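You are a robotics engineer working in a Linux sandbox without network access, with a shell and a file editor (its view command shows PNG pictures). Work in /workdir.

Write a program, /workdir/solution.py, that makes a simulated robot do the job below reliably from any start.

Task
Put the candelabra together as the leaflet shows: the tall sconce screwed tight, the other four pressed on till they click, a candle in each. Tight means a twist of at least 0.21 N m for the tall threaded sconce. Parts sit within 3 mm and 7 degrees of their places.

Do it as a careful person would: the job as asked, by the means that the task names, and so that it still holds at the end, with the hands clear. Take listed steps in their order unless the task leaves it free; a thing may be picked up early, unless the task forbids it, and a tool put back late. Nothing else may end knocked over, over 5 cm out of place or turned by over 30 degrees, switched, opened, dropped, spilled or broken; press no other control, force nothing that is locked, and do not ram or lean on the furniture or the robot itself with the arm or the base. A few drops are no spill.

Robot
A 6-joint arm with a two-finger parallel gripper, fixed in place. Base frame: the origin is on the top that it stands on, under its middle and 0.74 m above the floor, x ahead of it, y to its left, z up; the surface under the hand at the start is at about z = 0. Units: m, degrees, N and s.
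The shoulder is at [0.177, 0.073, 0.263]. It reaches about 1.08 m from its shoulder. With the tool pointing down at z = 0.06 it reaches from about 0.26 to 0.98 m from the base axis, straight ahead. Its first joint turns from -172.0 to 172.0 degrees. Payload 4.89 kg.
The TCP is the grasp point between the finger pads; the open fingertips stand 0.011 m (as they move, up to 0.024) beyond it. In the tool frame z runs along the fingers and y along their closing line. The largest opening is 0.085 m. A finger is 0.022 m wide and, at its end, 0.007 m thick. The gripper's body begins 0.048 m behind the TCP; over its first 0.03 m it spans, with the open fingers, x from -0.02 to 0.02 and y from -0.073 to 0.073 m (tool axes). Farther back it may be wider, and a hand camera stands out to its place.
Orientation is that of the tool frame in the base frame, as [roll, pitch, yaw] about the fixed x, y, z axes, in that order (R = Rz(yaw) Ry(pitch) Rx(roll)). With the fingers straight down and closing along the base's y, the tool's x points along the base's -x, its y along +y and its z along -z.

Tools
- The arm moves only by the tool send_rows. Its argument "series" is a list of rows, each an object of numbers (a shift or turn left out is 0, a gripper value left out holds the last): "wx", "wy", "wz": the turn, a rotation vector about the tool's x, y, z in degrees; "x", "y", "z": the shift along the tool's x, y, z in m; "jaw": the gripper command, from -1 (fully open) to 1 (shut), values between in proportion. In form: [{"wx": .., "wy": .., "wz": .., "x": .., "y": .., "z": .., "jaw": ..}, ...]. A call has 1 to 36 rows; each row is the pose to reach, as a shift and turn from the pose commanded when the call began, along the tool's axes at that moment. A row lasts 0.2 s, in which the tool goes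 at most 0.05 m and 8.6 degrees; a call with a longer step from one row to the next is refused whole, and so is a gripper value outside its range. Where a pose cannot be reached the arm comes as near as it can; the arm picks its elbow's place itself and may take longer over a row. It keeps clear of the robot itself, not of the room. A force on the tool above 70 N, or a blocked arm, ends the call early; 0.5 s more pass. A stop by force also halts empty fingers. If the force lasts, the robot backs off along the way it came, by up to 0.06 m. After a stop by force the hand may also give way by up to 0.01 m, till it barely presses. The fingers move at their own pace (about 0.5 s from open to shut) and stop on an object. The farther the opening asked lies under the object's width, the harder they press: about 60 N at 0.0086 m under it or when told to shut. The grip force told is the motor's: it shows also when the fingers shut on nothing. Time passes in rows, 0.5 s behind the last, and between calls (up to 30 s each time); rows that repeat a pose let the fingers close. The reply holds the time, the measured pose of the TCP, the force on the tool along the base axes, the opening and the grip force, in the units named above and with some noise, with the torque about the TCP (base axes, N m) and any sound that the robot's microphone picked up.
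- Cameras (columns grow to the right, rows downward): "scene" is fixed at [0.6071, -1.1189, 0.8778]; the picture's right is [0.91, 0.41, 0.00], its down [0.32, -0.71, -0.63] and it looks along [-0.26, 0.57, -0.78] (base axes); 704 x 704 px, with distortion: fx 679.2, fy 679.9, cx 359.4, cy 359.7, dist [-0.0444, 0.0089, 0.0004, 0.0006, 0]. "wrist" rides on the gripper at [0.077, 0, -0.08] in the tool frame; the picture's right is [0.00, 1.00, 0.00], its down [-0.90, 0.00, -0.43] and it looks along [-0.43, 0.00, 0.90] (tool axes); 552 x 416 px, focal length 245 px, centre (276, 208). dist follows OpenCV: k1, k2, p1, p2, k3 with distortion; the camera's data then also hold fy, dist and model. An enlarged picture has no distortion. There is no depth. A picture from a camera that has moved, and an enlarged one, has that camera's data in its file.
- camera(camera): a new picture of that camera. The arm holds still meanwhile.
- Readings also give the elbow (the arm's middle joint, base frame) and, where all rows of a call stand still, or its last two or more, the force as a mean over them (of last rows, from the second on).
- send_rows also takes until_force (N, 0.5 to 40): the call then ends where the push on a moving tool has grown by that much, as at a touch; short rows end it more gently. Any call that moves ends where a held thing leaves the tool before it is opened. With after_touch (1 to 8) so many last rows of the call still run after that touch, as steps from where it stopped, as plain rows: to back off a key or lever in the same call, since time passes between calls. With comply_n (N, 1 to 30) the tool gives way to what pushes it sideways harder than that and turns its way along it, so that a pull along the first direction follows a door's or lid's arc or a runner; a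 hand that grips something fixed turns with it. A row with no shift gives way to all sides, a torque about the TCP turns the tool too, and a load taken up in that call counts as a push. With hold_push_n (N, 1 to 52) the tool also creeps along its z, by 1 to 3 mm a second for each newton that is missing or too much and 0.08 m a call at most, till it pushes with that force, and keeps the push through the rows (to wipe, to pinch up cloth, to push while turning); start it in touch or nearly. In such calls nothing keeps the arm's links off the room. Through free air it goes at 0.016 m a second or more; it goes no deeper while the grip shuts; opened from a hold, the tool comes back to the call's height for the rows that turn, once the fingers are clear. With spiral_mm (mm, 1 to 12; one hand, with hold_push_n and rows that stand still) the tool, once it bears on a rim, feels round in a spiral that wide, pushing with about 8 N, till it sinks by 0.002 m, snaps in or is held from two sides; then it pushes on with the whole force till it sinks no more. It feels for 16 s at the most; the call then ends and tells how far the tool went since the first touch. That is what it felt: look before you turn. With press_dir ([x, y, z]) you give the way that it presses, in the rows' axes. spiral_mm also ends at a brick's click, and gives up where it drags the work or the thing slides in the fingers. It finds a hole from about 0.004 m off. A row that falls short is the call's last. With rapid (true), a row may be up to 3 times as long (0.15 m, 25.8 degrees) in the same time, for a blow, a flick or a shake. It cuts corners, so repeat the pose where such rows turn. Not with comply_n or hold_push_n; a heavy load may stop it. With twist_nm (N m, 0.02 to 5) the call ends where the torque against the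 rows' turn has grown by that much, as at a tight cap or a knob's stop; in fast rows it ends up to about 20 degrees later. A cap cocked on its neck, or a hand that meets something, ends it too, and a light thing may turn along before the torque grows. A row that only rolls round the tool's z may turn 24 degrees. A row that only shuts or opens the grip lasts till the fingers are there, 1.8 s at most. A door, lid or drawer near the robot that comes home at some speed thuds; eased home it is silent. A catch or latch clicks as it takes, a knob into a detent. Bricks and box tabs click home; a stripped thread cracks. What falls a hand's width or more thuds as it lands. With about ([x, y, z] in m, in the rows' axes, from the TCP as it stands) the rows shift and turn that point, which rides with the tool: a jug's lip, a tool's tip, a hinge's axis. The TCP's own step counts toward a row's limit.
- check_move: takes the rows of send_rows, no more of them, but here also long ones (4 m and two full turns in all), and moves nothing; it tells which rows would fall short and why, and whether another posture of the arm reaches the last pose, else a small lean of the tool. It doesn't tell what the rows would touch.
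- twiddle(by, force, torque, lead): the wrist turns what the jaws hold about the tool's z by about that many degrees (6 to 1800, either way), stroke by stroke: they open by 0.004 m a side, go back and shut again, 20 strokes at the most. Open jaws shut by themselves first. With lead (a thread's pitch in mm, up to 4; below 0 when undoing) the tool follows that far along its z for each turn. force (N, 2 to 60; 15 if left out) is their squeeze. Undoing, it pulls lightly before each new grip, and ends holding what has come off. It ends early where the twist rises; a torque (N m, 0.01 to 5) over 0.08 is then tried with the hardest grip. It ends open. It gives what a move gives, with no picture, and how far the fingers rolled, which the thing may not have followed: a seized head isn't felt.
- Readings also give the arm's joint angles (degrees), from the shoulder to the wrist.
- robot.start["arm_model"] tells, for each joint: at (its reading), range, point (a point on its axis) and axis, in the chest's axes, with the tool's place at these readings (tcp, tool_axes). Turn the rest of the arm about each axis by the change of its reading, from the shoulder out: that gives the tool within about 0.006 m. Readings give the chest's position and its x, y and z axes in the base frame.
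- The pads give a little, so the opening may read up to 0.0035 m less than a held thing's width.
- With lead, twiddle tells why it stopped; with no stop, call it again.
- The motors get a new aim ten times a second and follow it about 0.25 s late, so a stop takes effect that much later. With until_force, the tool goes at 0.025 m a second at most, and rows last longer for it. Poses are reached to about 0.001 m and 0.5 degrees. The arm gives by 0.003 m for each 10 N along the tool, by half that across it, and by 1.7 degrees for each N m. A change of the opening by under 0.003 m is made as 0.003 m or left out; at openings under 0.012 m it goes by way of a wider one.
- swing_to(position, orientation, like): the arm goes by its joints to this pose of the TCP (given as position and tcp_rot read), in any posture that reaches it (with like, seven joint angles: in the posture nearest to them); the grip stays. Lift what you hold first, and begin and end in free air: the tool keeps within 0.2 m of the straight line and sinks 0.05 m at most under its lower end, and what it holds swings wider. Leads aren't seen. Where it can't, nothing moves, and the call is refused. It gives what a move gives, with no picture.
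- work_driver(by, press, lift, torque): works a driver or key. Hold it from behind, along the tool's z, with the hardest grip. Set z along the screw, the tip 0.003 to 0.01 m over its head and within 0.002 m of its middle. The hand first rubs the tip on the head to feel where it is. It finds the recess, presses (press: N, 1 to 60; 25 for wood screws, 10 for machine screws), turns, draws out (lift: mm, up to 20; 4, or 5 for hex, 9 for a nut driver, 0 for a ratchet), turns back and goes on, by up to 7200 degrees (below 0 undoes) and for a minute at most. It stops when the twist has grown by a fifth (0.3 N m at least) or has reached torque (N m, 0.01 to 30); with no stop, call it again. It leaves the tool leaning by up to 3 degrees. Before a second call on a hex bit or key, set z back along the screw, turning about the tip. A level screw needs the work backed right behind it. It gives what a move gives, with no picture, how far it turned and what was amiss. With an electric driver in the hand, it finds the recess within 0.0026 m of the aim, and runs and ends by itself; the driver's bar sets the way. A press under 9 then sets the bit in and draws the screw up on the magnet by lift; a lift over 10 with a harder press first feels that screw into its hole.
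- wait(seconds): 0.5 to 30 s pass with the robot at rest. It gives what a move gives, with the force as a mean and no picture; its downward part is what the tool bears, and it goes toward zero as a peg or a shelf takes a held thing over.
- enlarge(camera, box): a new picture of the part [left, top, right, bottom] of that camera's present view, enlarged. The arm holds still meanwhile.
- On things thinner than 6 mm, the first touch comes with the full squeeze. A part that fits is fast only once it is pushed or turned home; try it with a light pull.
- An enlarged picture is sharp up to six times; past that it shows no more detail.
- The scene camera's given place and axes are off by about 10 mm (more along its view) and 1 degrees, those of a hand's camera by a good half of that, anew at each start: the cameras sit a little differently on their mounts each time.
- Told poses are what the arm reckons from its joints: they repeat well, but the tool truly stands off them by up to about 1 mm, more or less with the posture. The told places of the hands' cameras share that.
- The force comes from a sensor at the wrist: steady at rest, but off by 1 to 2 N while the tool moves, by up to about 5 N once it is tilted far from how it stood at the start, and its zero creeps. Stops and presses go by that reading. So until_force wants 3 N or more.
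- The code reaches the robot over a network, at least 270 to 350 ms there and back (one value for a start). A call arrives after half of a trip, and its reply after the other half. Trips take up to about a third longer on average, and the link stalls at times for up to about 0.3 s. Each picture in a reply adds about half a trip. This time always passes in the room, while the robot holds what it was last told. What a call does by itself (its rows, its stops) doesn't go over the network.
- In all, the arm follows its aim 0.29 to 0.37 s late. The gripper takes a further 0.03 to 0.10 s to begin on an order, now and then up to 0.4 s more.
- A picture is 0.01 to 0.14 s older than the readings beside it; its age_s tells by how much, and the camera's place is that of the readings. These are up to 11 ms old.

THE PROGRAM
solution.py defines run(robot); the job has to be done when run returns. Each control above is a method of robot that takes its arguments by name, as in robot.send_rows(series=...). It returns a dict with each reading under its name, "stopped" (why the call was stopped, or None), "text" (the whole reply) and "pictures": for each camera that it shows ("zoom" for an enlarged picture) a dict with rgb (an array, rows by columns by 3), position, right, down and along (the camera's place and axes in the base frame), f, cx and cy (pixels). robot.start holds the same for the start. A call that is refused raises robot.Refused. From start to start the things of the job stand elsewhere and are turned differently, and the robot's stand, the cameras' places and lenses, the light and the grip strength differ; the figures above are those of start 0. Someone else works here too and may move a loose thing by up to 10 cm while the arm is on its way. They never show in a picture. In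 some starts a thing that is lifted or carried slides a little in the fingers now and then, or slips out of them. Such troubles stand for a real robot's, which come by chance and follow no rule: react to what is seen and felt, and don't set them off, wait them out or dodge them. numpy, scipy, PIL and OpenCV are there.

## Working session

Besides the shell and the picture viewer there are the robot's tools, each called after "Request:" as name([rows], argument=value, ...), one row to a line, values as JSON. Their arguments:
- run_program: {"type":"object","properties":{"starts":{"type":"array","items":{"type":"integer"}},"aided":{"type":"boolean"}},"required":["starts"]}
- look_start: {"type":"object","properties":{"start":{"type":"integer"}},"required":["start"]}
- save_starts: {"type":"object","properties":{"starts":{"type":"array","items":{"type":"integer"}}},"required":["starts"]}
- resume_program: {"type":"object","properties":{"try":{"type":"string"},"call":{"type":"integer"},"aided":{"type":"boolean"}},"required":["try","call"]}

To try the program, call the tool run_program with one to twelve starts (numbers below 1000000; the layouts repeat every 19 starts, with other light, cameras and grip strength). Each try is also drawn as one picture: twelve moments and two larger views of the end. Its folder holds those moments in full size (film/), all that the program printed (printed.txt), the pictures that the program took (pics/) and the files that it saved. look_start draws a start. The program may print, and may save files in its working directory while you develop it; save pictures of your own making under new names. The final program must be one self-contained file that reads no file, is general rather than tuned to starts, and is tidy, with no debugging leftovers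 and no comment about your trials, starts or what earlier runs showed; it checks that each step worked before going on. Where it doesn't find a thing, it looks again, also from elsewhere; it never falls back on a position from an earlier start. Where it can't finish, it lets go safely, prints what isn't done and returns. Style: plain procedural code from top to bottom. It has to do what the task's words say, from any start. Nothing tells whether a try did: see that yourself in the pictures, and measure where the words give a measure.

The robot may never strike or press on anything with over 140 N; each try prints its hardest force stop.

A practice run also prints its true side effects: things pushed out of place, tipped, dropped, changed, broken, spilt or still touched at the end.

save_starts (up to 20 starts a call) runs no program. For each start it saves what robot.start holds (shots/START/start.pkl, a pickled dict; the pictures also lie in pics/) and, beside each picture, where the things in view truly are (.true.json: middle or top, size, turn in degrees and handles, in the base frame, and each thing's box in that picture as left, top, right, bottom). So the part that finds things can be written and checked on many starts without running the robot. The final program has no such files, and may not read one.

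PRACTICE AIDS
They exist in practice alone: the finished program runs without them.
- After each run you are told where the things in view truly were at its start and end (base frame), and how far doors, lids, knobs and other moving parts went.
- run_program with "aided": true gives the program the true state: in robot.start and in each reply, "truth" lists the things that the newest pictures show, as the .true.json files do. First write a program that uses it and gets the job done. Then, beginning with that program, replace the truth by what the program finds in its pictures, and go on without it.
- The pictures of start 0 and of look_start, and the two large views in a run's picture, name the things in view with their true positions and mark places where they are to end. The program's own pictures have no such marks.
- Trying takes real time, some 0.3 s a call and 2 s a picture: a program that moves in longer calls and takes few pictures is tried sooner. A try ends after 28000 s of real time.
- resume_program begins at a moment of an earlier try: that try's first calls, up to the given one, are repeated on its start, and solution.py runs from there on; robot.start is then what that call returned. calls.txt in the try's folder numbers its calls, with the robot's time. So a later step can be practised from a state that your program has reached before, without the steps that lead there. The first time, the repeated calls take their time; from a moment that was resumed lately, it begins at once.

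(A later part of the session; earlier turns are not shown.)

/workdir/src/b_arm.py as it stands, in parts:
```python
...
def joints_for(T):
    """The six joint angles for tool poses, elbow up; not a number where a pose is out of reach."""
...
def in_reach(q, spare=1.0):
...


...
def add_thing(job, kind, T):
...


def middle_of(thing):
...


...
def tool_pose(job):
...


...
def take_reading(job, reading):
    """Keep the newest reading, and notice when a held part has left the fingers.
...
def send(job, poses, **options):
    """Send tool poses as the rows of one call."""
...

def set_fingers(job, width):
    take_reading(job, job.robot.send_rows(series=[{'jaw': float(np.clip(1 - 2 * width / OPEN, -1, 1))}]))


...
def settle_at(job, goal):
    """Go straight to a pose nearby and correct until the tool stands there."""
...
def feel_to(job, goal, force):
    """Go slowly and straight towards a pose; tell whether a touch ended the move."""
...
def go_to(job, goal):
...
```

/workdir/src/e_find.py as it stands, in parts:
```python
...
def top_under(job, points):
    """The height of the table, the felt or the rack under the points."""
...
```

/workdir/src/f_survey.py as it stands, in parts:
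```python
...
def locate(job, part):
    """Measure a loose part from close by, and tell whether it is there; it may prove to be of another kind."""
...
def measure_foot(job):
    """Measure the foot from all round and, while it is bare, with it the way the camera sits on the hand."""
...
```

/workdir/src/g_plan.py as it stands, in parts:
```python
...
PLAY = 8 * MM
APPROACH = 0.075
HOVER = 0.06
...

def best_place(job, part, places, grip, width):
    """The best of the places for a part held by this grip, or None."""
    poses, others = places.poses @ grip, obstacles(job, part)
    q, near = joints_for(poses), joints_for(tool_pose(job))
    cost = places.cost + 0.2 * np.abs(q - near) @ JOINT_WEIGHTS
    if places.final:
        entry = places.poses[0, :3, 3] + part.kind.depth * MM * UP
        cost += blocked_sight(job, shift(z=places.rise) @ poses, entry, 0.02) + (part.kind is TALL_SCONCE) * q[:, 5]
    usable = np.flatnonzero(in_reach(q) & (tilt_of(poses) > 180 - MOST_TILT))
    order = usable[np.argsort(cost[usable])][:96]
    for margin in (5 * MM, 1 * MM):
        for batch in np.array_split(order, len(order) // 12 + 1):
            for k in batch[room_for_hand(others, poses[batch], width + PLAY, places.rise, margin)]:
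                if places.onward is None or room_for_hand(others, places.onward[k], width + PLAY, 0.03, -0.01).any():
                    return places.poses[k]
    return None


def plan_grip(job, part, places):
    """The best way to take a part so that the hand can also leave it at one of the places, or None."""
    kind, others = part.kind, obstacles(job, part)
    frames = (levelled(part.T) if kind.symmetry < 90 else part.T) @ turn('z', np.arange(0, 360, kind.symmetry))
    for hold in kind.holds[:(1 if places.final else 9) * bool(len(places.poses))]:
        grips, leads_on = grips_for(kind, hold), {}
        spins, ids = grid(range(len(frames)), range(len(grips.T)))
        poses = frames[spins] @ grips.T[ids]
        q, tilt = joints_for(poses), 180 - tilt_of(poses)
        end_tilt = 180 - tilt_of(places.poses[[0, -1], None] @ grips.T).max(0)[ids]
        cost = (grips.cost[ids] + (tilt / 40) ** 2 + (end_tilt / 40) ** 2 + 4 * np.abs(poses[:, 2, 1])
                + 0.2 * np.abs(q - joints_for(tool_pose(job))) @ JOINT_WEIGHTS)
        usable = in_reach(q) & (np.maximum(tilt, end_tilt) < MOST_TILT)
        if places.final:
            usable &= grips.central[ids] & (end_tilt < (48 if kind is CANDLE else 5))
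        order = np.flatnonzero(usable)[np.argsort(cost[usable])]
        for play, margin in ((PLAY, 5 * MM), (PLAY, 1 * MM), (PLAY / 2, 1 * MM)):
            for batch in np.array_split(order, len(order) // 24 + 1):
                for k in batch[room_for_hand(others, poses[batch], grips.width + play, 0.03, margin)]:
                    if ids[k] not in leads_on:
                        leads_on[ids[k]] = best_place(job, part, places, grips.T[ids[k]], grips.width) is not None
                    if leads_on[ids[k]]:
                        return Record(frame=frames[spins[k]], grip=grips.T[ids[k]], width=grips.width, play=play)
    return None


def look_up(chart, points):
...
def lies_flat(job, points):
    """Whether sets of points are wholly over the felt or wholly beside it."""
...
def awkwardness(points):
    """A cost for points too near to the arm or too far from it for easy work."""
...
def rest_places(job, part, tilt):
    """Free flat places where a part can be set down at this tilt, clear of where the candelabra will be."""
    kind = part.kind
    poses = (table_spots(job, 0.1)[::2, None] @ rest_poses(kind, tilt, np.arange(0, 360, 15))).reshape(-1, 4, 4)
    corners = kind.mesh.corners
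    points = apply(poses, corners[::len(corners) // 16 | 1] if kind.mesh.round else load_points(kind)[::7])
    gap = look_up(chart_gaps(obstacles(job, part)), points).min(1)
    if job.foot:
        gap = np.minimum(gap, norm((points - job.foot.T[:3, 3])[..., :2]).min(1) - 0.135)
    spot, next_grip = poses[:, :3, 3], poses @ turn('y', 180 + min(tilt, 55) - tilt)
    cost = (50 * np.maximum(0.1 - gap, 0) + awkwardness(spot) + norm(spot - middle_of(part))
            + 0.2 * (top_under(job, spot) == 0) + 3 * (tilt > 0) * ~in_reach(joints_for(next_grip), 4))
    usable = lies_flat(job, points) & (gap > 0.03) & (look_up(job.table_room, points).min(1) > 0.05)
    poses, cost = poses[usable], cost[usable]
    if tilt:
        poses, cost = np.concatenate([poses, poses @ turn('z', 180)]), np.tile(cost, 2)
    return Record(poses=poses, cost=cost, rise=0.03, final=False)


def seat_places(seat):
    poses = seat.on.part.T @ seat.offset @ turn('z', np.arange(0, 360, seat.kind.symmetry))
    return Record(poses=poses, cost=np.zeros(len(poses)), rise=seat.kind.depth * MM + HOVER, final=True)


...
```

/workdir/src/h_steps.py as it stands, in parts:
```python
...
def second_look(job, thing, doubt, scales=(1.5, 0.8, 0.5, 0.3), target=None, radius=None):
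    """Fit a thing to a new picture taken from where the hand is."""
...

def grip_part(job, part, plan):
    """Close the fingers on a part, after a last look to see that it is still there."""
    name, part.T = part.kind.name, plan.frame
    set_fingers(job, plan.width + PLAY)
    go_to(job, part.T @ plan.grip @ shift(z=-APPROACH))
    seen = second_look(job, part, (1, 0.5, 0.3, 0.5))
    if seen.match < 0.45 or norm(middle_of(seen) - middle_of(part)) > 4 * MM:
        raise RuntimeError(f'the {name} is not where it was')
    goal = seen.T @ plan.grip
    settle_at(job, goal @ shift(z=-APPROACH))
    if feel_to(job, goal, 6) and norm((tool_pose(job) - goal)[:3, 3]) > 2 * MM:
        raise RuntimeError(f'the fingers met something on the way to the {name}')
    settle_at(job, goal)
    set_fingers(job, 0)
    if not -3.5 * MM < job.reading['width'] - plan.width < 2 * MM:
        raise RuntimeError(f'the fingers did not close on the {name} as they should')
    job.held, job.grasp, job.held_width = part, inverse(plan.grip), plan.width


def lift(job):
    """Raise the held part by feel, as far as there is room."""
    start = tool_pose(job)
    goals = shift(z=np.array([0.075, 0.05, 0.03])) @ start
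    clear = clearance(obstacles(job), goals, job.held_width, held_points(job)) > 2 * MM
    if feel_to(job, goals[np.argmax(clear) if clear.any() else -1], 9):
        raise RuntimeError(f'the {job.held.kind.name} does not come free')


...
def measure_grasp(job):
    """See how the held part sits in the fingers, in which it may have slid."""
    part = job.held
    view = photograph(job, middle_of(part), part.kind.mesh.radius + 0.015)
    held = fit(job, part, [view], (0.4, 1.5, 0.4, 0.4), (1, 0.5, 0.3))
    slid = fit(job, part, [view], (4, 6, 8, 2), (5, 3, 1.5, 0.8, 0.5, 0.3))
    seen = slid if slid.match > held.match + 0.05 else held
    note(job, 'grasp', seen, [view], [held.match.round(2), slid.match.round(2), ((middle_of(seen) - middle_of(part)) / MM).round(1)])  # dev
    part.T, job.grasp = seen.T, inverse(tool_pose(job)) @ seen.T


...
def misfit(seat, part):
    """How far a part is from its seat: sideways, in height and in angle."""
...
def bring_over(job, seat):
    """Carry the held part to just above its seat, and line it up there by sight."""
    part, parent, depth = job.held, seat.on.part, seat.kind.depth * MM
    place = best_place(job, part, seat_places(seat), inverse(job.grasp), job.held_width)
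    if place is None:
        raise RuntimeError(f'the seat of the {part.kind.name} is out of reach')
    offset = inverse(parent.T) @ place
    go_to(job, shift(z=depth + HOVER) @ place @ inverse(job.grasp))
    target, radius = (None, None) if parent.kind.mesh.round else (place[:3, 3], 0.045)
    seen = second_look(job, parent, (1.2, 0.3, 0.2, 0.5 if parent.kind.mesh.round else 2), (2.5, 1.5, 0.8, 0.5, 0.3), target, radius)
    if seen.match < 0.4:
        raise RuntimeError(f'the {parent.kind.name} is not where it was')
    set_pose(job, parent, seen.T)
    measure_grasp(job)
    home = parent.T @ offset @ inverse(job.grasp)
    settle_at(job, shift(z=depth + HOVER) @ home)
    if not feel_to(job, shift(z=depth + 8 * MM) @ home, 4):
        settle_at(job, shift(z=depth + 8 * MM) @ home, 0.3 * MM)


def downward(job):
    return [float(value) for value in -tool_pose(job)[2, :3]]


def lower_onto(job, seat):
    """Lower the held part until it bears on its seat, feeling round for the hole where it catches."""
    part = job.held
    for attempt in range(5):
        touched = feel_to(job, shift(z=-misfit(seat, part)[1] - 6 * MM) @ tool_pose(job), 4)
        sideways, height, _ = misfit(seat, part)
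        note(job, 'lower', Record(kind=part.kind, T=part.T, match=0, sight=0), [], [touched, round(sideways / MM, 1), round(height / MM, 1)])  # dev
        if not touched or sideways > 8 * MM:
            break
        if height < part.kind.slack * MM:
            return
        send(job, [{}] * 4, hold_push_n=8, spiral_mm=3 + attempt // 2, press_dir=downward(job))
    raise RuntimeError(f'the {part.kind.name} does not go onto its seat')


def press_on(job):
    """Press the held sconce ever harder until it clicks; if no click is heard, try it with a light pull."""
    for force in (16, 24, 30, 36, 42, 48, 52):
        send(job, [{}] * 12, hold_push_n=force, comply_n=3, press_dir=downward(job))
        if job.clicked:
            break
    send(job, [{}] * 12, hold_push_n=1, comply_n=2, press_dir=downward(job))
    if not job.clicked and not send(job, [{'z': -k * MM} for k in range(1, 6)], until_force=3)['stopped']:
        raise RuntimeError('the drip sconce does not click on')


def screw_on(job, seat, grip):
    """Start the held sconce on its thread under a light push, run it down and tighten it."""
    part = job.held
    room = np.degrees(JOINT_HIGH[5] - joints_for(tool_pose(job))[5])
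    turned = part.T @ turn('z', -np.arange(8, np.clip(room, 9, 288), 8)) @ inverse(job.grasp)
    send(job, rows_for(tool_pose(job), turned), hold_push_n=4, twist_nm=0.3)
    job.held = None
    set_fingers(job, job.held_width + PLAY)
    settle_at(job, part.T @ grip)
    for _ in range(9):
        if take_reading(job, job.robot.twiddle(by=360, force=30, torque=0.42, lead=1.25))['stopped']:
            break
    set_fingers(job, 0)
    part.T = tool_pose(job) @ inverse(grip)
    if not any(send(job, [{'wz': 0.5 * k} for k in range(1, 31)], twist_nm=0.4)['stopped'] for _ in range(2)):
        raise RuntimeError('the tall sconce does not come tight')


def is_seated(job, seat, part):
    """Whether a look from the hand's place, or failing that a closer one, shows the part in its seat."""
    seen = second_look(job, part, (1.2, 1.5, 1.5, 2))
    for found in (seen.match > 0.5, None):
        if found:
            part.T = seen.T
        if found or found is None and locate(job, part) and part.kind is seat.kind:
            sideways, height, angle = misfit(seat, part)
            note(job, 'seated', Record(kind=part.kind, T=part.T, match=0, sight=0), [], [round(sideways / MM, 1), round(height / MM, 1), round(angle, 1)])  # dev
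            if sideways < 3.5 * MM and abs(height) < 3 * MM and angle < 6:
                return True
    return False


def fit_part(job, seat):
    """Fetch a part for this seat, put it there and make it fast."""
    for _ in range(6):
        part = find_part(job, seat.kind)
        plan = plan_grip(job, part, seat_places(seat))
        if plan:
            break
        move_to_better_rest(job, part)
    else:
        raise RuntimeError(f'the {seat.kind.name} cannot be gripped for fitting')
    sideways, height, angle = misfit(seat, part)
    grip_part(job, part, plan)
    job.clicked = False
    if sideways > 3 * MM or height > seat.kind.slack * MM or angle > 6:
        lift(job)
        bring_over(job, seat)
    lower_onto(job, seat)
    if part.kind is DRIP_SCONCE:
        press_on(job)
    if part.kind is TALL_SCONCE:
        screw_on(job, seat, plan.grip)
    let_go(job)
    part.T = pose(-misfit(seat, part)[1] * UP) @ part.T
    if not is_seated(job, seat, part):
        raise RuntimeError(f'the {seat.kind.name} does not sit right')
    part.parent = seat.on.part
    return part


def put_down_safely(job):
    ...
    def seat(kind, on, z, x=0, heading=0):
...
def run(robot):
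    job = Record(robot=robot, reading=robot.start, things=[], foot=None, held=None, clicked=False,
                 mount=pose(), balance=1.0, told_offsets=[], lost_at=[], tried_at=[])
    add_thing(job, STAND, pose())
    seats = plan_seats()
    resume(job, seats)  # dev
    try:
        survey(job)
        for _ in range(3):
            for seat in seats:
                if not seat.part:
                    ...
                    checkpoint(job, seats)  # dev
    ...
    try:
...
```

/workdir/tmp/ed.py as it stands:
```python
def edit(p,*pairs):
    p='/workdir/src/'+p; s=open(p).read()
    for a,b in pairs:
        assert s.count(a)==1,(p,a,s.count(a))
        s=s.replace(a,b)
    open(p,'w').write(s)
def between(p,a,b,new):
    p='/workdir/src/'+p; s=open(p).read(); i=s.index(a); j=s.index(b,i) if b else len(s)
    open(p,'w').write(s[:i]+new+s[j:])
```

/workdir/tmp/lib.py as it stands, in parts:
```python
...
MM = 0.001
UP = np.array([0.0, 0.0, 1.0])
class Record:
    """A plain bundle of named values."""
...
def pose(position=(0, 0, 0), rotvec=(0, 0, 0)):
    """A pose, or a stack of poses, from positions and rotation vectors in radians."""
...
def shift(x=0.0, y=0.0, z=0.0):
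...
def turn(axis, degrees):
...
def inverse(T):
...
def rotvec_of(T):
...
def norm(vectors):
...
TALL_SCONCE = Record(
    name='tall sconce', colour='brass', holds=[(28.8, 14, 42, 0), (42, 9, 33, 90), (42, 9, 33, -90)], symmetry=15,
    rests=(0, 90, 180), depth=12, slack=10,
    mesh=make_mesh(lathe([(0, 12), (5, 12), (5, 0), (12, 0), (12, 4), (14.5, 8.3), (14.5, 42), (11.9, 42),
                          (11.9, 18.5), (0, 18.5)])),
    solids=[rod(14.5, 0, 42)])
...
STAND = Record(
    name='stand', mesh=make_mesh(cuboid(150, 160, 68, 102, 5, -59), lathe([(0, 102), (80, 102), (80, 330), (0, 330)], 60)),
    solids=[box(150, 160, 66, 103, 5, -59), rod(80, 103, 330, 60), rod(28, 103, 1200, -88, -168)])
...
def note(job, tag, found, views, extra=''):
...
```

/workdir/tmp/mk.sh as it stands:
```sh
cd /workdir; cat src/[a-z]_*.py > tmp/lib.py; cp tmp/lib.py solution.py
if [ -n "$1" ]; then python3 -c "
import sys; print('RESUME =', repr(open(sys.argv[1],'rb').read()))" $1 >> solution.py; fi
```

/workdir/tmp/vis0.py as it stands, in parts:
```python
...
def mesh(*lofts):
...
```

```bash
cd /workdir && cat src/f_survey.py; cat tmp/p1.py tmp/p0.py tmp/dev.py tmp/nv.py tmp/s1.py
```

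```text
def refresh(job, view):
    """Bring the model up to date with a view: drop the loose parts that are gone and add the new ones."""
    masks = colour_masks(job, view)
    shapes = {thing: silhouette(job, view, thing) for thing in [view.hand, *job.things] if thing.kind is not BOARD}
    layers = np.sum(list(shapes.values()), 0)
    for part in loose_parts(job):
        shown = (shapes[part] > 0) & (layers == 1)
        in_view = in_picture(view, project(view, view.told @ job.mount, middle_of(part)), 15)[0]
        if in_view and shown.sum() > 0.5 * shapes[part].sum() and (
                masks['bare'][shown].mean() > max(0.5, 2 * masks[part.kind.colour][shown].mean())):
            job.things.remove(part)
    return [glimpse for colour in ('iron', 'wax', 'brass', 'oak')
            for glimpse in discover(job, view, masks, [kind for kind in PARTS if kind.colour == colour])]


def study(job, views):
    """Bring the model up to date with views, and with a further one of each thing that they only glimpse."""
    for glimpse in [glimpse for view in views if view for glimpse in refresh(job, view)]:
        if all(norm(middle_of(thing) - glimpse) > thing.kind.mesh.radius for thing in job.things if thing.kind in PARTS):
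            view = look_at(job, glimpse, 0.2, 0.5)
            if view:
                refresh(job, view)


def look_around(job, aim):
    study(job, [look_at(job, aim, 0.2, 0.5)])


def close_views(job, target, radius, tilt_choices, distance=None):
    views = []
    for tilts in tilt_choices:
        view = look_at(job, target, radius, distance, views, tilts)
        views += [view] if view else []
    return views


def locate(job, part):
    """Measure a loose part from close by, and tell whether it is there; it may prove to be of another kind."""
    kind, target = part.kind, middle_of(part)
    views = close_views(job, target, kind.mesh.radius + 0.012, [ANY_TILT] * 2)
    if not views:
        return False
    view, others = views[-1], obstacles(job, part)
    found = identify(job, views, colour_masks(job, view), [other for other in PARTS if other.colour == kind.colour],
                     target, covered(job, view, kind.colour, part), others)
    fits = [fit(job, part, views, (4, 3, 6, 8), (3, 1.5, 0.8, 0.5), others)] + [found] * bool(found)
    for guess in list(fits) if max(found.match for found in fits) < 0.75 else ():
        middle, level = middle_of(guess), levelled(guess.T)[:3, 1]
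        ray = (view.told[:3, 3] - middle) / norm(view.told[:3, 3] - middle)
        for nearer, tipped in zip(*grid([-0.006, 0.004, 0.014], np.radians([-15, 0, 15]))):
            nudged = pose(middle + nearer * ray, tipped * level) @ pose(-middle) @ guess.T
            fits.append(fit(job, Record(kind=guess.kind, T=nudged), views, (6, 6, 10, 10), (3, 1.5, 0.8, 0.5), others))
    best = max(fits, key=lambda found: found.match)
    note(job, 'locate', best, views, len(fits))  # dev
    if best.match < 0.55 or best.sight < 0.4:
        return False
    part.kind, part.T = best.kind, best.T
    if tilt_of(part.T) < 2.5:
        part.T = pose(middle_of(part), np.cross(part.T[:3, 2], UP)) @ pose(-middle_of(part)) @ part.T
    corners = apply(part.T, part.kind.mesh.corners)
    gap = (corners[:, 2] - top_under(job, corners)).min()
    if abs(gap) < 4 * MM:
        part.T = shift(z=-gap) @ part.T
        part.T = fit(job, part, views, (2, 0.01, 0.01, 2), (1.5, 0.8, 0.5), others).T
    for double in loose_parts(job):
        if double is not part and distance_to([part], middle_of(double)[None])[0] < 1 * MM:
            job.things.remove(double)
    note(job, 'rested', Record(kind=part.kind, T=part.T, match=0, sight=0), views[:1], round(gap / MM, 1))  # dev
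    return True


def tile_aims(job, along=(-0.33, 0, 0.33), across=(0.03, -0.24)):
    """Points on and beside the board, row by row, from which all of it is seen."""
    rows = [[(x, y, 0) for x in along[::(-1) ** k]] for k, y in enumerate(across)]
    return list(apply(things_of(job, BOARD)[0].T, np.concatenate(rows)))


def find_part(job, kind):
    """A loose part of this kind, freshly measured; where none is known, look about and then farther out."""
    aims, checked = tile_aims(job) + tile_aims(job, (-0.55, -0.18, 0.18, 0.55), (-0.42, -0.1, 0.2)), []
    for _ in range(40):
        while job.lost_at:
            look_around(job, job.lost_at.pop())
        options = [part for part in loose_parts(job) if part.kind.colour == kind.colour and part not in checked]
        if options:
            part = min(options, key=lambda part: (
                part.kind is not kind, sum(norm(middle_of(part) - spot) < 0.03 for spot in job.tried_at),
                norm(middle_of(part) - (job.foot.T if job.foot else tool_pose(job))[:3, 3])))
            checked.append(part)
            job.tried_at.append(middle_of(part))
            if not locate(job, part):
                forget(job, part)
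            elif part.kind is kind:
                return part
        elif aims:
            look_around(job, aims.pop(0))
    raise RuntimeError(f'no {kind.name} was found')


def measure_foot(job):
    """Measure the foot from all round and, while it is bare, with it the way the camera sits on the hand."""
    foot = job.foot
    arms = [thing for thing in job.things if thing.parent is foot and not thing.kind.mesh.round]
    views = close_views(job, apply(foot.T, 0.04 * UP)[0], 0.095, [(0,)] * 4 + [(-25, 25)] * (0 if arms else 4), 0.25)
    for scales in ((5, 3, 2, 1.2, 0.7), (0.7, 0.5, 0.3)):
        found = fit(job, foot, views, (10, 10, 5, 0.01), scales, mount_doubt=1e-9 if arms else 0.005)
        if len(views) < 3 or found.match < 0.4:
            return False
        job.mount = found.mount
        set_pose(job, foot, found.T)
        square = arms[0] if arms else Record(kind=POST, T=foot.T)
        best = max((fit(job, Record(kind=square.kind, T=square.T @ turn('z', heading)), views, (0.3, 0.3, 0.1, 8),
                        (2, 1, 0.5, 0.3), []) for heading in np.arange(-45, 45, 7.5)), key=lambda seen: seen.match)
        set_pose(job, foot, foot.T @ turn('z', np.degrees(rotvec_of(inverse(square.T) @ best.T)[2])))
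    note(job, 'foot', Record(kind=FOOT, T=foot.T, match=found.match, sight=best.match), views, job.mount[:3, 3] / MM)  # dev
    return True


def follow_foot(job):
    """Measure the foot again, after finding it anew if it has been moved."""
    foot = job.foot
    for _ in range(3):
        view = look_at(job, middle_of(foot), 0.2, 0.5)
        found = view and identify(job, [view], colour_masks(job, view), [FOOT], middle_of(foot),
                                  silhouette(job, view, view.hand), [])
        if found:
            set_pose(job, foot, pose(middle_of(found) - middle_of(foot)) @ foot.T)
        if measure_foot(job):
            return
    raise RuntimeError('the foot is not where it was')


# ---------------------------------------------------------------- the first look round

CELL, CHART_REACH = 0.01, 1.2
CHART = np.dstack([*np.meshgrid(*[np.arange(-CHART_REACH, CHART_REACH, CELL)] * 2), np.zeros((240, 240))])


def board_aims(job):
    """Where to look for the board: where the scene camera shows the most felt, then all round."""
    scene = job.robot.start['pictures']['scene']
    felt = colour_masks(job, Record(smooth=cv2.GaussianBlur(scene['rgb'].astype(np.float32), (0, 0), 2)))['felt']
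    count, _, stats, middles = cv2.connectedComponentsWithStats(np.uint8(felt))
    aims = list(apply(turn('z', np.array([0, -50, 50, -100, 100])), np.array([0.55, 0, 0]))[:, 0])
    if count > 1:
        x, y = (middles[1 + stats[1:, cv2.CC_STAT_AREA].argmax()] - [scene['cx'], scene['cy']]) / scene['f']
        ahead = scene['position'] + x * scene['right'] + y * scene['down'] + scene['along']
        aims.insert(0, cast(scene['position'], ahead, 0))
    return aims


def mask_at(job, view, mask, points):
    """A mask's values where the points appear, and whether they are in the picture and clear of the hand."""
    pixels = project(view, view.told @ job.mount, points)
    x, y = np.moveaxis(np.clip(np.rint(pixels), 0, np.array(mask.shape[::-1]) - 1).astype(int), -1, 0)
    return mask[y, x], in_picture(view, pixels) & (silhouette(job, view, view.hand)[y, x] == 0)


def leaflet_pose(job, board, views):
    """The place behind the board at which the leaflet's panel best covers the paper in the views."""
    x, y, heading = grid(np.arange(-0.25, 0.251, 0.01), np.arange(0.1, 0.301, 0.01), np.arange(-15, 16, 3))
    poses = board.T @ shift(x, y) @ turn('z', heading) @ turn('x', -LEAFLET.lean)
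    across, up = grid([-1.05, -0.95, -0.5, 0, 0.5, 0.95, 1.05], [-0.04, 0.04, 0.3, 0.5, 0.7, 0.96, 1.04])
    points = apply(poses, np.c_[across, 0 * up, up] * LEAFLET.mesh.corners.max(0))
    inside, score = (np.abs(across) < 1) & (np.abs(up - 0.5) < 0.5), 0
    for view in views:
        paper = cv2.morphologyEx(np.uint8(colour_masks(job, view)['paper']), cv2.MORPH_CLOSE, np.ones((9, 9)))
        paper, seen = mask_at(job, view, cv2.blur(np.float32(paper), (5, 5)), points)
        score += (seen * (paper - 0.3)) @ np.where(inside, 1, -1)
    return fit(job, Record(kind=LEAFLET, T=poses[score.argmax()]), views, (10, 0.5, 0.2, 2), (8, 4, 2, 1), []).T


def chart_table(job, board, views):
    """For each cell of the chart, how far it is to where the table is not seen to go on."""
    votes = 0
    for view in views:
        masks = colour_masks(job, view)
        parts = cv2.dilate(np.max([silhouette(job, view, thing) for thing in [board, *loose_parts(job)]], 0), np.ones((7, 7)))
        top, seen = mask_at(job, view, masks['bare'] | masks['oak'] | (parts > 0), CHART)
        votes += seen * np.where(top, 1.0, -0.5)
    table = cv2.morphologyEx(np.uint8(votes > 0), cv2.MORPH_CLOSE, np.ones((5, 5)))
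    return CELL * cv2.distanceTransform(table & (beyond_felt(board, CHART) < 0.26), cv2.DIST_L2, 5)


def beyond_felt(board, points):
    """How far points lie outside the felt's outline; negative inside."""
    return (np.abs((points - board.T[:3, 3]) @ board.T[:3, :2]) - BOARD.solids[0][3:5]).max(-1)


def survey(job):
    """Find the board, the leaflet and the parts from above, and chart the table."""
    start = tool_pose(job)
    follow(job, straight_leg(start, drawn_in(shift(z=max(0.42 - start[2, 3], 0)) @ start)))
    for aim in board_aims(job):
        overview = look_at(job, aim, 0.6, 0.75)
        if overview:
            discover(job, overview, colour_masks(job, overview), [BOARD])
        if things_of(job, BOARD):
            break
    else:
        raise RuntimeError('the felt board was not found')
    board = things_of(job, BOARD)[0]
    felt = colour_masks(job, overview)['felt'] & (silhouette(job, overview, board) > 0)
    job.balance = FELT / np.median(overview.smooth[felt], 0)
    leaflet = add_thing(job, LEAFLET, leaflet_pose(job, board, [overview]))
    tiles = [view for view in (look_at(job, aim, 0.2, 0.5) for aim in tile_aims(job)) if view]
    found = fit(job, board, [overview, *tiles], (30, 0.3, 0.05, 3), (15, 10, 6, 3, 2, 1), mount_doubt=0.008)
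    board.T, job.mount = found.T, found.mount
    leaflet.T = leaflet_pose(job, board, [overview, *tiles])
    for hole in BOARD.holes:
        add_thing(job, CANDLE, board.T @ pose(hole))
    study(job, tiles)
    job.table_room = chart_table(job, board, [overview, *tiles])
    note(job, 'survey', found, [overview, *tiles], [(t.kind.name, (middle_of(t) / MM).round().tolist(), round(tilt_of(t.T))) for t in job.things])  # dev
from dev import *
import lib
def at(job,T):
    job.reading=dict(position=T[:3,3],tcp_rot=Rotation.from_matrix(T[:3,:3]).as_euler('xyz',degrees=True),width=job.reading['width'],time_s=0)
    if job.held: job.held.T=T@job.grasp
def route(job,T,tag):
    if find_route(job,tool_pose(job),T,job.reading['width'],held_points(job)) is None: LOG.append('NOROUTE '+tag)
    at(job,T)
def take(job,part,plan):
    part.T=plan.frame; job.reading["width"]=plan.width+plan.play
    route(job,part.T@plan.grip@shift(z=-APPROACH),'pre'); at(job,part.T@plan.grip); job.held,job.grasp,job.held_width=part,inverse(plan.grip),plan.width; job.reading['width']=plan.width
    start=tool_pose(job)
    hs=np.array([0.075, 0.05, 0.03]); clear = clearance(obstacles(job), shift(z=hs) @ start, job.held_width, held_points(job)) > 2 * MM
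    height=hs[np.argmax(clear) if clear.any() else -1]
    if not clear.any(): LOG.append('NOLIFT')
    if height<0.07: LOG.append('lift%.0f'%(height/MM))
    at(job,shift(z=height)@start)
    return "t%.0f l%.0f w%.0f+%.0f"%(180-tilt_of(start),180-tilt_of(plan.grip),plan.width/MM,plan.play/MM)
def drop(job,T):
    at(job,T@inverse(job.grasp)); job.held=None; job.reading['width']+=PLAY; at(job,tool_pose(job)@shift(z=-APPROACH))
for s in map(int,sys.argv[1:]):
    flip,s=divmod(s,100); job=loadcal(s)
    if flip: p=first(job,TALL_SCONCE); p.T=p.T@shift(z=0.042)@turn('x',180)
    t0=time.time(); LOG=[]
    job.things=[t for t in job.things if t.kind is not LEAFLET]
    job.table_room,L=pickle.load(open(f'tmp/chart{s}.pkl','rb')); add_thing(job,LEAFLET,L)
    for t in job.things:
        if t.kind is DRIP_SCONCE and t.truth['tilt']>20: t.T=pose([*middle_of(t)[:2],t.truth['foot_top_z'][0]])@rest_poses(DRIP_SCONCE,47,0)
    job.foot=first(job,FOOT); job.reading=dict(width=0.085); at(job,shift(0.5,-0.3,0.4)@turn('y',180)); seats=plan_seats(); seats[0].part=job.foot
    try:
        for k in range(3):
            place,stays=foot_place(job)
            if stays: job.foot.T=place; LOG.append('foot stays'); break
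            places = Record(poses=place @ turn('z', np.arange(0, 360, 90)), cost=np.zeros(4), rise=0.03, final=False)
            plan=plan_grip(job,job.foot,places); LOG.append('foot moves %.0f to %s'%(norm((place-job.foot.T)[:3,3])/MM,(place[:3,3]/MM).round())); LOG.append(take(job,job.foot,plan)); drop(job,place)
        for seat in seats[1:]:
            for k in range(5):
                part=min([p for p in loose_parts(job) if p.kind is seat.kind],key=lambda p:norm(middle_of(p)-job.foot.T[:3,3]))
                t1=time.time(); plan=plan_grip(job,part,seat_places(seat))
                if plan: break
                for tilt in part.kind.rests:
                    plan=plan_grip(job,part,rest_places(job,part,tilt))
                    if plan: break
                else: raise RuntimeError('no grip '+part.kind.name)
                d=take(job,part,plan)
                for tilt2 in part.kind.rests:
                    place=best_place(job,part,rest_places(job,part,tilt2),inverse(job.grasp),job.held_width)
                    if place is not None: break
                LOG.append('%s aside(%s ->%d %.1fs)'%(part.kind.name[:5],d,tilt2,time.time()-t1))
                route(job,shift(z=0.03)@place@inverse(job.grasp),'aside'); drop(job,place)
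            d=take(job,part,plan)
            if not d.startswith('t0 l0'): LOG.append(part.kind.name[:5]+' '+d)
            place=best_place(job,part,seat_places(seat),inverse(job.grasp),job.held_width)
            route(job,shift(z=seat.kind.depth*MM+HOVER)@place@inverse(job.grasp),'hover '+part.kind.name); drop(job,place); part.parent=seat.on.part; seat.part=part
    except (RuntimeError,ValueError) as e: LOG.append('FAIL '+str(e)[:40])
    print(s+100*flip,'%.0fs'%(time.time()-t0),'; '.join(LOG),flush=True)
from dev import *
def why(job,part,P,w):
    q=joints_for(P)
    if not in_reach(q): return 'reach '+str(np.degrees(q).round())
    pts,extra=hand_points(w); out=[]
    for t in obstacles(job,part):
        g=(distance_to([t],apply(P,pts))-extra); g0=(distance_to([],apply(P,pts))-extra)
        if g.min()<0.003 and g.min()<g0.min(): out.append('%s %.1f@%s'%(t.kind.name,g.min()/MM,(pts[g.argmin()]/MM).round()))
    if g0.min()<0.003: out.append('table %.1f'%(g0.min()/MM))
    L=link_points(q); g=distance_to(obstacles(job,part),L,0.12)-LINK_RADII
    if g.min()<0.005: out.append('link%d %.1f'%(g.argmin(),g.min()/MM))
    g=norm(apply(P,BODY_POINTS[::5])[:,None]-L[None,:16]).min()-0.06
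    if g<0.005: out.append('self %.1f'%(g/MM))
    return ' '.join(out)+' q'+str(np.degrees(q).round())
def setup(s):
    job=loadcal(s); job.things=[t for t in job.things if t.kind is not LEAFLET]
    job.table_room,L=pickle.load(open(f'tmp/chart{s}.pkl','rb')); add_thing(job,LEAFLET,L); job.foot=first(job,FOOT)
    job.reading=dict(position=[0.5,-0.3,0.3],tcp_rot=[180,0,180],width=0.03); return job
if __name__=='__main__':
  for s in (0,12,15,18):
    job=setup(s); p=first(job,LONG_ARM); g=grips_for(p.kind,p.kind.holds[0]); print(s,middle_of(p),yaw_of(p.T))
    for k in np.flatnonzero((g.lean==0)&g.central)[:1]:
        for spin in (0,180):
            for back in (0,0.075): print('  ',spin,back,why(job,p,p.T@turn('z',spin)@g.T[k]@shift(z=-back),0.032))
  for s in (13,15,17):
    job=setup(s); p=first(job,TALL_SCONCE); g=grips_for(p.kind,p.kind.holds[0]); print(s,middle_of(p)*1000,yaw_of(p.T),'board',apply(inverse(first(job,BOARD).T),middle_of(p))*1000)
    for k in range(1,len(g.T),6):
        for spin in (0,180):
            P=levelled(p.T)@turn('z',spin)@g.T[k]
            if tilt_of(P)>118: print('  ',g.lean[k],spin,round(180-tilt_of(P)),why(job,p,P,0.036))
import sys,time,pickle,glob,json; sys.path.insert(0,'/workdir/tmp')
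from lib import *
from show import sheet
np.set_printoptions(suppress=True,precision=2,linewidth=220)
KIND={'iron candelabra foot':FOOT,'long cross arm':LONG_ARM,'short cross arm':SHORT_ARM,'short red candle':CANDLE,'oak spacer bead':BEAD,'drip sconce':DRIP_SCONCE,'tall threaded sconce':TALL_SCONCE,'blue felt board':BOARD,'candelabra leaflet':LEAFLET}
def as_view(v):
    return Record(tag=v['tag'],c=v.get('c'),rgb=v['rgb'],told=v['told'],hand=Record(kind=hand_kind(v['width']),T=v['tool']),f=v['f'],centre=v['centre'],smooth=cv2.GaussianBlur(v['rgb'].astype(np.float32),(0,0),0.9))
def load(s):
    f=sorted(glob.glob(f'/workdir/runs/0[12][019]_start{s}/data.pkl'))[-1]; d=pickle.load(open(f,'rb'))
    views=[as_view(v) for v in d['views']]
    ts=[]
    for grp in (d['truth'],d['tw'],d['tsc']):
        for t in (grp['things'] if isinstance(grp,dict) else grp):
            if not any(u['name']==t['name'] and norm(np.subtract(u['centre'],t['centre']))<0.005 for u in ts): ts.append(t)
    things=[Record(kind=STAND,T=pose())]
    for t in ts:
        k=KIND[t['name']]; R=turn('z',t['yaw'])
        if k is TALL_SCONCE: R=R@turn('y',90)
        T=pose(t['centre'])@R@pose(-k.mesh.middle)
        if k is CANDLE: T[2,3]=0.013
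        if k is BOARD: T[2,3]=0
        things.append(Record(kind=k,T=T,truth=t))
    if not any(t.kind is BOARD for t in things): things.append(Record(kind=BOARD,T=d['B'],truth=None))
    L={9:(0.013,-0.56,90),11:(-0.081,-0.49,92),14:(0.017,-0.489,88),13:(-0.005,-0.434,87),5:(-0.085,-0.483,92),6:(0.037,-0.507,95),15:(0.425,0.399,47)}
    if not any(t.kind is LEAFLET for t in things):
        if s in L: things.append(Record(kind=LEAFLET,T=shift(*L[s][:2])@turn('z',L[s][2]),truth=None))
        else: pass
    for t in things: t.parent=None
    return Record(things=things,mount=pose(),balance=1.0,held=None,foot=None,lost_at=[],tried_at=[],views=views,scene=d['scene'])
def draw(job,view,things,scale=1,mount=None,blockers=None):
    im=cv2.resize(view.rgb,None,fx=scale,fy=scale,interpolation=cv2.INTER_CUBIC)
    for t in things:
        _,uv,_,_=outline(view,view.told@(job.mount if mount is None else mount),t.kind.mesh,t.T,[o for o in things if o is not t] if blockers is None else blockers)
        for u in (uv+0.5)*scale-0.5: cv2.circle(im,(int(u[0]*16),int(u[1]*16)),12,(0,255,0),-1,cv2.LINE_AA,4)
    return im
def first(job,kind): return [t for t in job.things if t.kind is kind][0]
def yaw_of(T): return np.degrees(np.arctan2(T[1,0],T[0,0]))

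def loadcal(s):
    job=load(s); job.mount,first(job,FOOT).T=pickle.load(open('/workdir/tmp/mounts.pkl','rb'))[s]; first(job,TALL_SCONCE).T=pickle.load(open('/workdir/tmp/tall.pkl','rb'))[s]; return job
COL={'felt':(60,90,200),'iron':(255,0,255),'paper':(0,255,255),'brass':(255,255,0),'wax':(255,0,0),'oak':(255,128,0),'bare':(150,150,150)}
def maskim(job,v):
    im=np.zeros_like(v.rgb)
    for k,m in colour_masks(job,v).items():
        if k in COL: im[m]=COL[k]
    return im
def bal(job,s): job.balance=FELT/np.median(pickle.load(open('/workdir/tmp/cols.pkl','rb'))[s,'felt'],0)
from dev import *
import lib
def notes(run): return pickle.load(open(glob.glob(f'/workdir/runs/{run}*/notes.pkl')[0] if '/' not in run else run,'rb'))
KINDS={k.name:k for k in (*PARTS,BOARD,LEAFLET,STAND)}
def nview(v):
    rgb=cv2.imdecode(v['png'],-1)
    return Record(rgb=rgb,told=v['told'],hand=Record(kind=hand_kind(v['width']),T=v['tool']),f=v['f'],centre=v['centre'],smooth=cv2.GaussianBlur(rgb.astype(np.float32),(0,0),0.9))
def njob(n):
    job=Record(things=[Record(kind=KINDS[k],T=T.copy(),parent=None) for k,T in n['things']],mount=n['mount'],balance=n['balance'],held=None,foot=None,lost_at=[],tried_at=[],views=[nview(v) for v in n['views']])
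    job.found=Record(kind=KINDS[n['kind']],T=n['T'],parent=None)
    same=[t for t in job.things if t.kind is job.found.kind]
    job.thing=min(same,key=lambda t:norm(middle_of(t)-middle_of(job.found))) if same else None
    return job
if __name__=='__main__':
    N=notes(sys.argv[1]); ims=[]; labs=[]
    for a in sys.argv[4:]:
        k,_,sel=a.partition(':'); n=N[int(k)]; job=njob(n)
        for i,v in enumerate(job.views):
            if sel and str(i) not in sel: continue
            others=[t for t in job.things if t is not job.thing]
            im=draw(job,v,[t for t in others if t.kind is not STAND] if n['tag'] in('survey','foot') else [],1,blockers=None)
            for u in outline(v,v.told@job.mount,job.found.kind.mesh,job.found.T,others)[1]: cv2.circle(im,(int(u[0]*16),int(u[1]*16)),12,(255,0,255),-1,cv2.LINE_AA,4)
            ims.append(im); labs.append('%s.%d %s'%(k,i,n['tag']))
    sheet(ims,int(sys.argv[2]),int(sys.argv[3]),'tmp/g.png',labs)
from dev import *
import lib
ims=[]; charts=[]; out={}
for s in map(int,sys.argv[2:]):
    ref=loadcal(s); job=load(s); job.things=job.things[:1]; t0=time.time()
    ov=[v for v in job.views if v.tag=='overfull'][0]; tiles=[v for v in job.views if v.tag=='tile']
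    job.robot=Record(start=pickle.load(open(f'shots/{s}/start.pkl','rb')))
    aim=board_aims(job)[0]
    discover(job,ov,colour_masks(job,ov),[BOARD]); board=first(job,BOARD)
    felt = colour_masks(job, ov)['felt'] & (silhouette(job, ov, board) > 0)
    job.balance = FELT / np.median(ov.smooth[felt], 0)
    leaflet = add_thing(job, LEAFLET, leaflet_pose(job, board, [ov])); L0=leaflet.T
    found = fit(job, board, [ov, *tiles], (30, 0.3, 0.05, 3), (15, 10, 6, 3, 2, 1), mount_doubt=0.008)
    board.T, job.mount = found.T, found.mount
    leaflet.T = leaflet_pose(job, board, [ov, *tiles]); t1=time.time()
    for hole in BOARD.holes: add_thing(job, CANDLE, board.T @ pose(hole))
    for view in tiles: refresh(job, view)
    job.table_room = chart_table(job, board, [ov, *tiles])
    Lr=things_of(ref,LEAFLET); res=[]; used=set()
    for t in ref.things:
        if t.kind in PARTS:
            c=[(norm(middle_of(u)-middle_of(t)),k) for k,u in enumerate(job.things) if u.kind is t.kind]
            if c and min(c)[0]<0.02: used.add(min(c)[1])
            else: res.append('MISSING '+t.kind.name)
    res+=[('EXTRA',u.kind.name,middle_of(u)*1000) for k,u in enumerate(job.things) if k not in used and u.kind in PARTS]
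    print(s,'%.1f %.1fs'%(t1-t0,time.time()-t1),'aim',(aim-board.T[:3,3])*1000,'nb',len(things_of(job,BOARD)),'L',[((L-Lr[0].T)[:3,3]*1000,round(yaw_of(L)-yaw_of(Lr[0].T))) if Lr else L[:3,3]*1000 for L in (L0,leaflet.T)],res)
    im=draw(job,ov,job.things)
    p=CHART[(job.table_room>0)&(job.table_room<0.015)]
    for u in project(ov,ov.told@job.mount,p): cv2.circle(im,(int(u[0]),int(u[1])),2,(255,0,0),-1)
    ims.append(im)
    pickle.dump((job.table_room,leaflet.T),open(f'tmp/chart{s}.pkl','wb'))
sheet(ims,4,460,sys.argv[1],sys.argv[2:])
```

```bash
cd /workdir && cat > tmp/e1.py <<'EOF'
import sys; sys.path.insert(0,'tmp')
from ed import *
between('g_plan.py',"    spot, next_grip = poses","def seat_places",'''    spot = poses[:, :3, 3]
    cost = 50 * np.maximum(0.1 - gap, 0) + awkwardness(spot) + norm(spot - middle_of(part)) + 0.2 * (top_under(job, spot) == 0)
    usable = lies_flat(job, points) & (gap > 0.03) & (look_up(job.table_room, points).min(1) > 0.05)
    if not tilt:
        return make_places(poses[usable], cost[usable])
    onward = poses[:, None] @ pose(kind.mesh.middle) @ turn('y', 225 - tilt) @ shift(z=-0.02) @ turn('z', np.array([0, 180]))
    usable = np.tile(np.flatnonzero(usable & in_reach(joints_for(onward), 3).any(1)), 2)
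    either_way = turn('z', np.repeat([0, 180], len(usable) // 2))
    return make_places(poses[usable] @ either_way, cost[usable], onward=onward[usable])


''')
edit('g_plan.py',
("    return Record(poses=poses, cost=np.zeros(len(poses)), rise=seat.kind.depth * MM + HOVER, final=True)","    return make_places(poses, rise=seat.kind.depth * MM + HOVER, final=True)"),
("def best_place(job","""def make_places(poses, cost=0.0, rise=0.03, final=False, onward=None):
    \"\"\"Poses for a part, with the room it needs above them and the tool poses that must be able to take it on.\"\"\"
    return Record(poses=poses, cost=cost, rise=rise, final=final, onward=onward)


def best_place(job"""),
("    for hold in kind.holds[:(1 if places.final else 9) * bool(len(places.poses))]:","""    if not len(places.poses):
        return None
    for hold in kind.holds[:1] if places.final else kind.holds:"""))
edit('b_arm.py',("def set_fingers(job","""def bear_down(job, rows, **options):
    \"\"\"Let the tool creep straight down, as the options say, for so many still rows.\"\"\"
    return send(job, np.array([job.aim] * rows), press_dir=(-job.aim[2, :3]).tolist(), **options)


def set_fingers(job"""))
between('h_steps.py',"def grip_part","def lift",'''def grip_part(job, part, plan):
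    """Close the fingers on a part, after a last look to see that it is still there."""
    name, part.T = part.kind.name, plan.frame
    set_fingers(job, plan.width + plan.play)
    go_to(job, part.T @ plan.grip @ shift(z=-APPROACH))
    seen = second_look(job, part, (1, 0.1, 0.3, 0.5))
    if seen.match < 0.45 or norm(middle_of(seen) - middle_of(part)) > 4 * MM:
        raise RuntimeError(f'the {name} is not where it was')
    goal = seen.T @ plan.grip
    settle_at(job, goal @ shift(z=-APPROACH))
    if feel_to(job, goal, 6) and norm((tool_pose(job) - goal)[:3, 3]) > 2 * MM:
        raise RuntimeError(f'the fingers met something on the way to the {name}')
    settle_at(job, goal)
    set_fingers(job, 0)
    if not -3.5 * MM < job.reading['width'] - plan.width < 2 * MM:
        raise RuntimeError(f'the fingers did not close on the {name} as they should')
    job.held, job.held_width = part, plan.width
    job.grasp = pose((inverse(tool_pose(job)) @ goal)[:3, 3] * [1, 0, 1]) @ inverse(plan.grip)


''')
edit('h_steps.py',
("slid.match > held.match + 0.05","slid.match > held.match + 0.15"),
("Record(poses=place @ turn('z', np.arange(0, 360, 90)), cost=np.zeros(4), rise=0.03, final=False)","make_places(place @ turn('z', np.arange(0, 360, 90)))"),
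("@ home, 0.3 * MM)","@ home)"),
("""def downward(job):
    return [float(value) for value in -tool_pose(job)[2, :3]]


""",""),
("send(job, [{}] * 4, hold_push_n=8, spiral_mm=3 + attempt // 2, press_dir=downward(job))","bear_down(job, 4, hold_push_n=8, spiral_mm=3 + attempt // 2)"),
("send(job, [{}] * 12, hold_push_n=force, comply_n=3, press_dir=downward(job))","bear_down(job, 12, hold_push_n=force, comply_n=3)"),
("send(job, [{}] * 12, hold_push_n=1, comply_n=2, press_dir=downward(job))","bear_down(job, 12, hold_push_n=1, comply_n=2)"),
("send(job, [{'z': -k * MM} for k in range(1, 6)], until_force=3)['stopped']:","feel_to(job, shift(z=5 * MM) @ job.aim, 3):"),
("    part.parent = seat.on.part\n    return part","    part.parent = seat.on.part\n    if part.kind is TALL_SCONCE:\n        measure_foot(job)\n    return part"),
("    add_thing(job, STAND, pose())\n","    job.aim = tool_pose(job)\n    add_thing(job, STAND, pose())\n"),
)
between('h_steps.py',"def screw_on","def fit_part",'''def screw_on(job, seat, grip):
    """Set the held sconce on the start of its thread, run it down from right above and tighten it."""
    part, home = job.held, seat.on.part.T @ seat.offset
    bear_down(job, 8, hold_push_n=4, comply_n=2)
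    offset, job.held = inverse(home) @ part.T, None
    set_fingers(job, job.held_width + PLAY)
    settle_at(job, home @ shift(z=offset[2, 3]) @ pose(rotvec=rotvec_of(offset) * UP) @ grip)
    for _ in range(9):
        if take_reading(job, job.robot.twiddle(by=360, force=30, torque=0.42, lead=1.25))['stopped']:
            break
    set_fingers(job, 0)
    part.T = tool_pose(job) @ inverse(grip)
    if not any(send(job, job.aim @ turn('z', np.arange(0.5, 15, 0.5)), twist_nm=0.4)['stopped'] for _ in range(2)):
        raise RuntimeError('the tall sconce does not come tight')


def sits_in(seat, part):
    sideways, height, angle = misfit(seat, part)
    return part.kind is seat.kind and sideways < 3.5 * MM and abs(height) < 3 * MM and angle < 6


def is_seated(job, seat, part):
    """Whether a look from the hand's place, or failing that a closer one, shows the part in its seat."""
    seen = second_look(job, part, (1.2, 1.5, 1.5, 2))
    note(job, 'seated', Record(kind=part.kind, T=seen.T, match=0, sight=0), [], np.array(misfit(seat, seen)) / [MM, MM, 1])  # dev
    if seen.match > 0.5 and sits_in(seat, seen):
        part.T = seen.T
        return True
    return locate(job, part) and sits_in(seat, part)


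''')
EOF
python3 tmp/e1.py && sh tmp/mk.sh && sed -i "s/places = Record(poses=place @ turn('z', np.arange(0, 360, 90)), cost=np.zeros(4), rise=0.03, final=False)/places = make_places(place @ turn('z', np.arange(0, 360, 90)))/" tmp/p1.py && (python3 tmp/p1.py 0 1 2 3 4 5 6 7 8 9 > tmp/o1.txt 2>&1 & python3 tmp/p1.py 10 11 12 13 14 15 16 17 18 > tmp/o2.txt 2>&1; wait; cat tmp/o1.txt tmp/o2.txt)
```

```text
0 20s foot moves 61 to [ 320. -560.    9.]; t0 l0 w12+8; foot stays; tall  aside(t45 l45 w29+8 ->0 1.4s); drip  aside(t7 l7 w28+8 ->0 0.8s)
1 13s foot moves 48 to [ 460. -520.    0.]; t7 l0 w12+8; foot stays; tall  aside(t34 l60 w29+8 ->0 3.8s); drip  aside(t8 l7 w28+8 ->0 0.7s)
2 10s foot moves 30 to [640. 180.   9.]; t0 l0 w12+8; foot stays; tall  aside(t30 l60 w29+8 ->0 0.8s); candl t7 l7 w21+8
3 10s foot moves 64 to [ 460. -540.    0.]; t4 l0 w12+8; foot stays; tall  aside(t38 l52 w29+8 ->0 0.7s); drip  aside(t8 l7 w28+8 ->0 0.6s)
4 9s foot stays; tall  aside(t30 l60 w29+8 ->0 0.5s)
5 10s foot moves 42 to [ 240. -540.    9.]; t0 l0 w12+8; foot stays; tall  aside(t19 l60 w29+8 ->0 1.1s); drip  aside(t8 l7 w28+8 ->0 0.6s); candl t8 l8 w21+8
6 10s foot stays; tall  aside(t54 l38 w29+8 ->0 1.0s); drip  aside(t7 l7 w28+8 ->0 1.1s); drip  aside(t15 l15 w28+8 ->0 0.5s)
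7 10s foot stays; tall  aside(t32 l60 w29+8 ->0 1.5s); drip  aside(t8 l8 w28+8 ->0 0.6s)
8 8s foot stays; tall  aside(t45 l45 w29+8 ->0 0.6s); drip  aside(t8 l8 w28+8 ->0 0.7s)
9 20s foot stays; tall  aside(t15 l90 w42+8 ->90 12.8s); tall  aside(t45 l45 w29+8 ->0 0.4s); drip  aside(t7 l7 w28+8 ->0 0.6s)
10 23s foot stays; tall  aside(t0 l90 w29+8 ->90 7.0s); tall  aside(t45 l45 w29+8 ->0 0.6s); drip  aside(t22 l22 w28+8 ->0 0.7s)
11 9s foot stays; tall  aside(t30 l60 w29+8 ->0 1.2s); candl t8 l8 w21+8
12 12s foot stays; long  aside(t8 l7 w24+8 ->0 0.9s); short aside(t0 l0 w24+8 ->0 0.5s); tall  aside(t42 l60 w29+8 ->0 1.7s); drip  aside(t22 l22 w28+8 ->0 0.8s)
13 19s foot stays; short aside(t15 l15 w24+8 ->0 1.1s); FAIL no grip tall sconce
14 11s foot stays; tall  aside(t41 l60 w29+8 ->0 1.8s); drip  aside(t15 l15 w28+8 ->0 0.6s)
15 26s foot moves 124 to [720. 100.   0.]; t0 l0 w12+8; foot stays; long  aside(t7 l7 w24+8 ->0 1.3s); tall  aside(t23 l90 w42+8 ->90 12.4s); tall  aside(t45 l45 w29+8 ->0 0.7s); drip  aside(t8 l8 w28+8 ->0 0.7s); candl t7 l7 w21+8
16 10s foot moves 38 to [ 460. -540.    0.]; t7 l0 w12+8; foot stays; tall  aside(t41 l60 w29+8 ->0 1.2s); drip  aside(t19 l30 w28+8 ->0 0.4s); drip  aside(t8 l7 w28+8 ->0 0.7s)
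17 8s foot stays; tall  aside(t15 l90 w29+8 ->90 0.8s); tall  aside(t37 l52 w29+8 ->0 0.4s); drip  aside(t8 l7 w28+8 ->0 0.4s)
18 12s foot moves 143 to [ 280. -560.    9.]; t0 l0 w12+8; foot stays; long  aside(t10 l10 w24+8 ->0 4.2s); tall  aside(t44 l45 w29+8 ->0 0.4s); drip  aside(t8 l7 w28+8 ->0 0.6s)
```

Request:
run_program(starts=[4], aided=true)

```text
start 4: the program ran to its end; ended at 2271 s after 667 calls; force stops 0; side effects: none; picture: runs/023_start4/film.png
truly, at the start (base frame, m): iron candelabra foot middle [0.306, -0.462, 0.069], turned -99.0 degrees; long cross arm middle [0.215, -0.72, 0.018], turned 90.0 degrees; short red candle middle [0.38, -0.285, 0.068], turned 90.0 degrees; short red candle middle [0.38, -0.225, 0.068], turned 90.0 degrees; short cross arm middle [0.22, -0.265, 0.018], turned 90.0 degrees; short red candle middle [0.38, -0.165, 0.068], turned 90.0 degrees; short red candle middle [0.315, -0.255, 0.068], turned 90.0 degrees; oak spacer bead middle [0.502, -0.715, 0.016], turned 154.0 degrees; short red candle middle [0.315, -0.195, 0.068], turned 90.0 degrees; drip sconce middle [0.301, -0.816, 0.026], turned 99.0 degrees; drip sconce middle [0.401, -0.826, 0.026], turned -140.0 degrees; drip sconce middle [0.38, -0.745, 0.026], turned 90.0 degrees; drip sconce middle [0.363, -0.595, 0.026], turned -59.0 degrees; tall threaded sconce middle [0.474, -0.379, 0.015], turned 8.0 degrees; blue felt board middle [0.295, -0.5, 0.018], turned 90.0 degrees
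truly, at the end (base frame, m): iron candelabra foot middle [0.273, -0.454, 0.069], turned -103.0 degrees; long cross arm middle [0.272, -0.454, 0.073], turned 168.0 degrees; short red candle middle [0.539, -0.379, 0.055], turned 110.0 degrees; short red candle middle [0.539, -0.5, 0.055], turned 107.0 degrees; short cross arm middle [0.273, -0.454, 0.115], turned 78.0 degrees; short red candle middle [0.48, -0.597, 0.055], turned 88.0 degrees; short red candle middle [0.519, -0.26, 0.055], turned 123.0 degrees; oak spacer bead middle [0.272, -0.454, 0.091], turned 142.0 degrees; short red candle middle [0.239, -0.699, 0.064], turned 113.0 degrees; drip sconce middle [0.38, -0.478, 0.092], turned 110.0 degrees; drip sconce middle [0.165, -0.431, 0.092], turned -170.0 degrees; drip sconce middle [0.289, -0.38, 0.133], turned 87.0 degrees; drip sconce middle [0.257, -0.528, 0.134], turned -71.0 degrees; tall threaded sconce middle [0.273, -0.454, 0.138], turned 11.0 degrees
Trying again: the candle does not go onto its seat.
Trying again: the candle does not go onto its seat.
Trying again: the candle does not go onto its seat.
Trying again: the candle does not go onto its seat.
Trying again: the candle does not go onto its seat.
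Trying again: the candle does not go onto its seat.
Trying again: the candle does not go onto its seat.
Trying again: the candle does not go onto its seat.
Giving up: too many mishaps.
Not fitted: candle, candle, candle, candle, candle.
time 2271 calls 667 cpu 96
```

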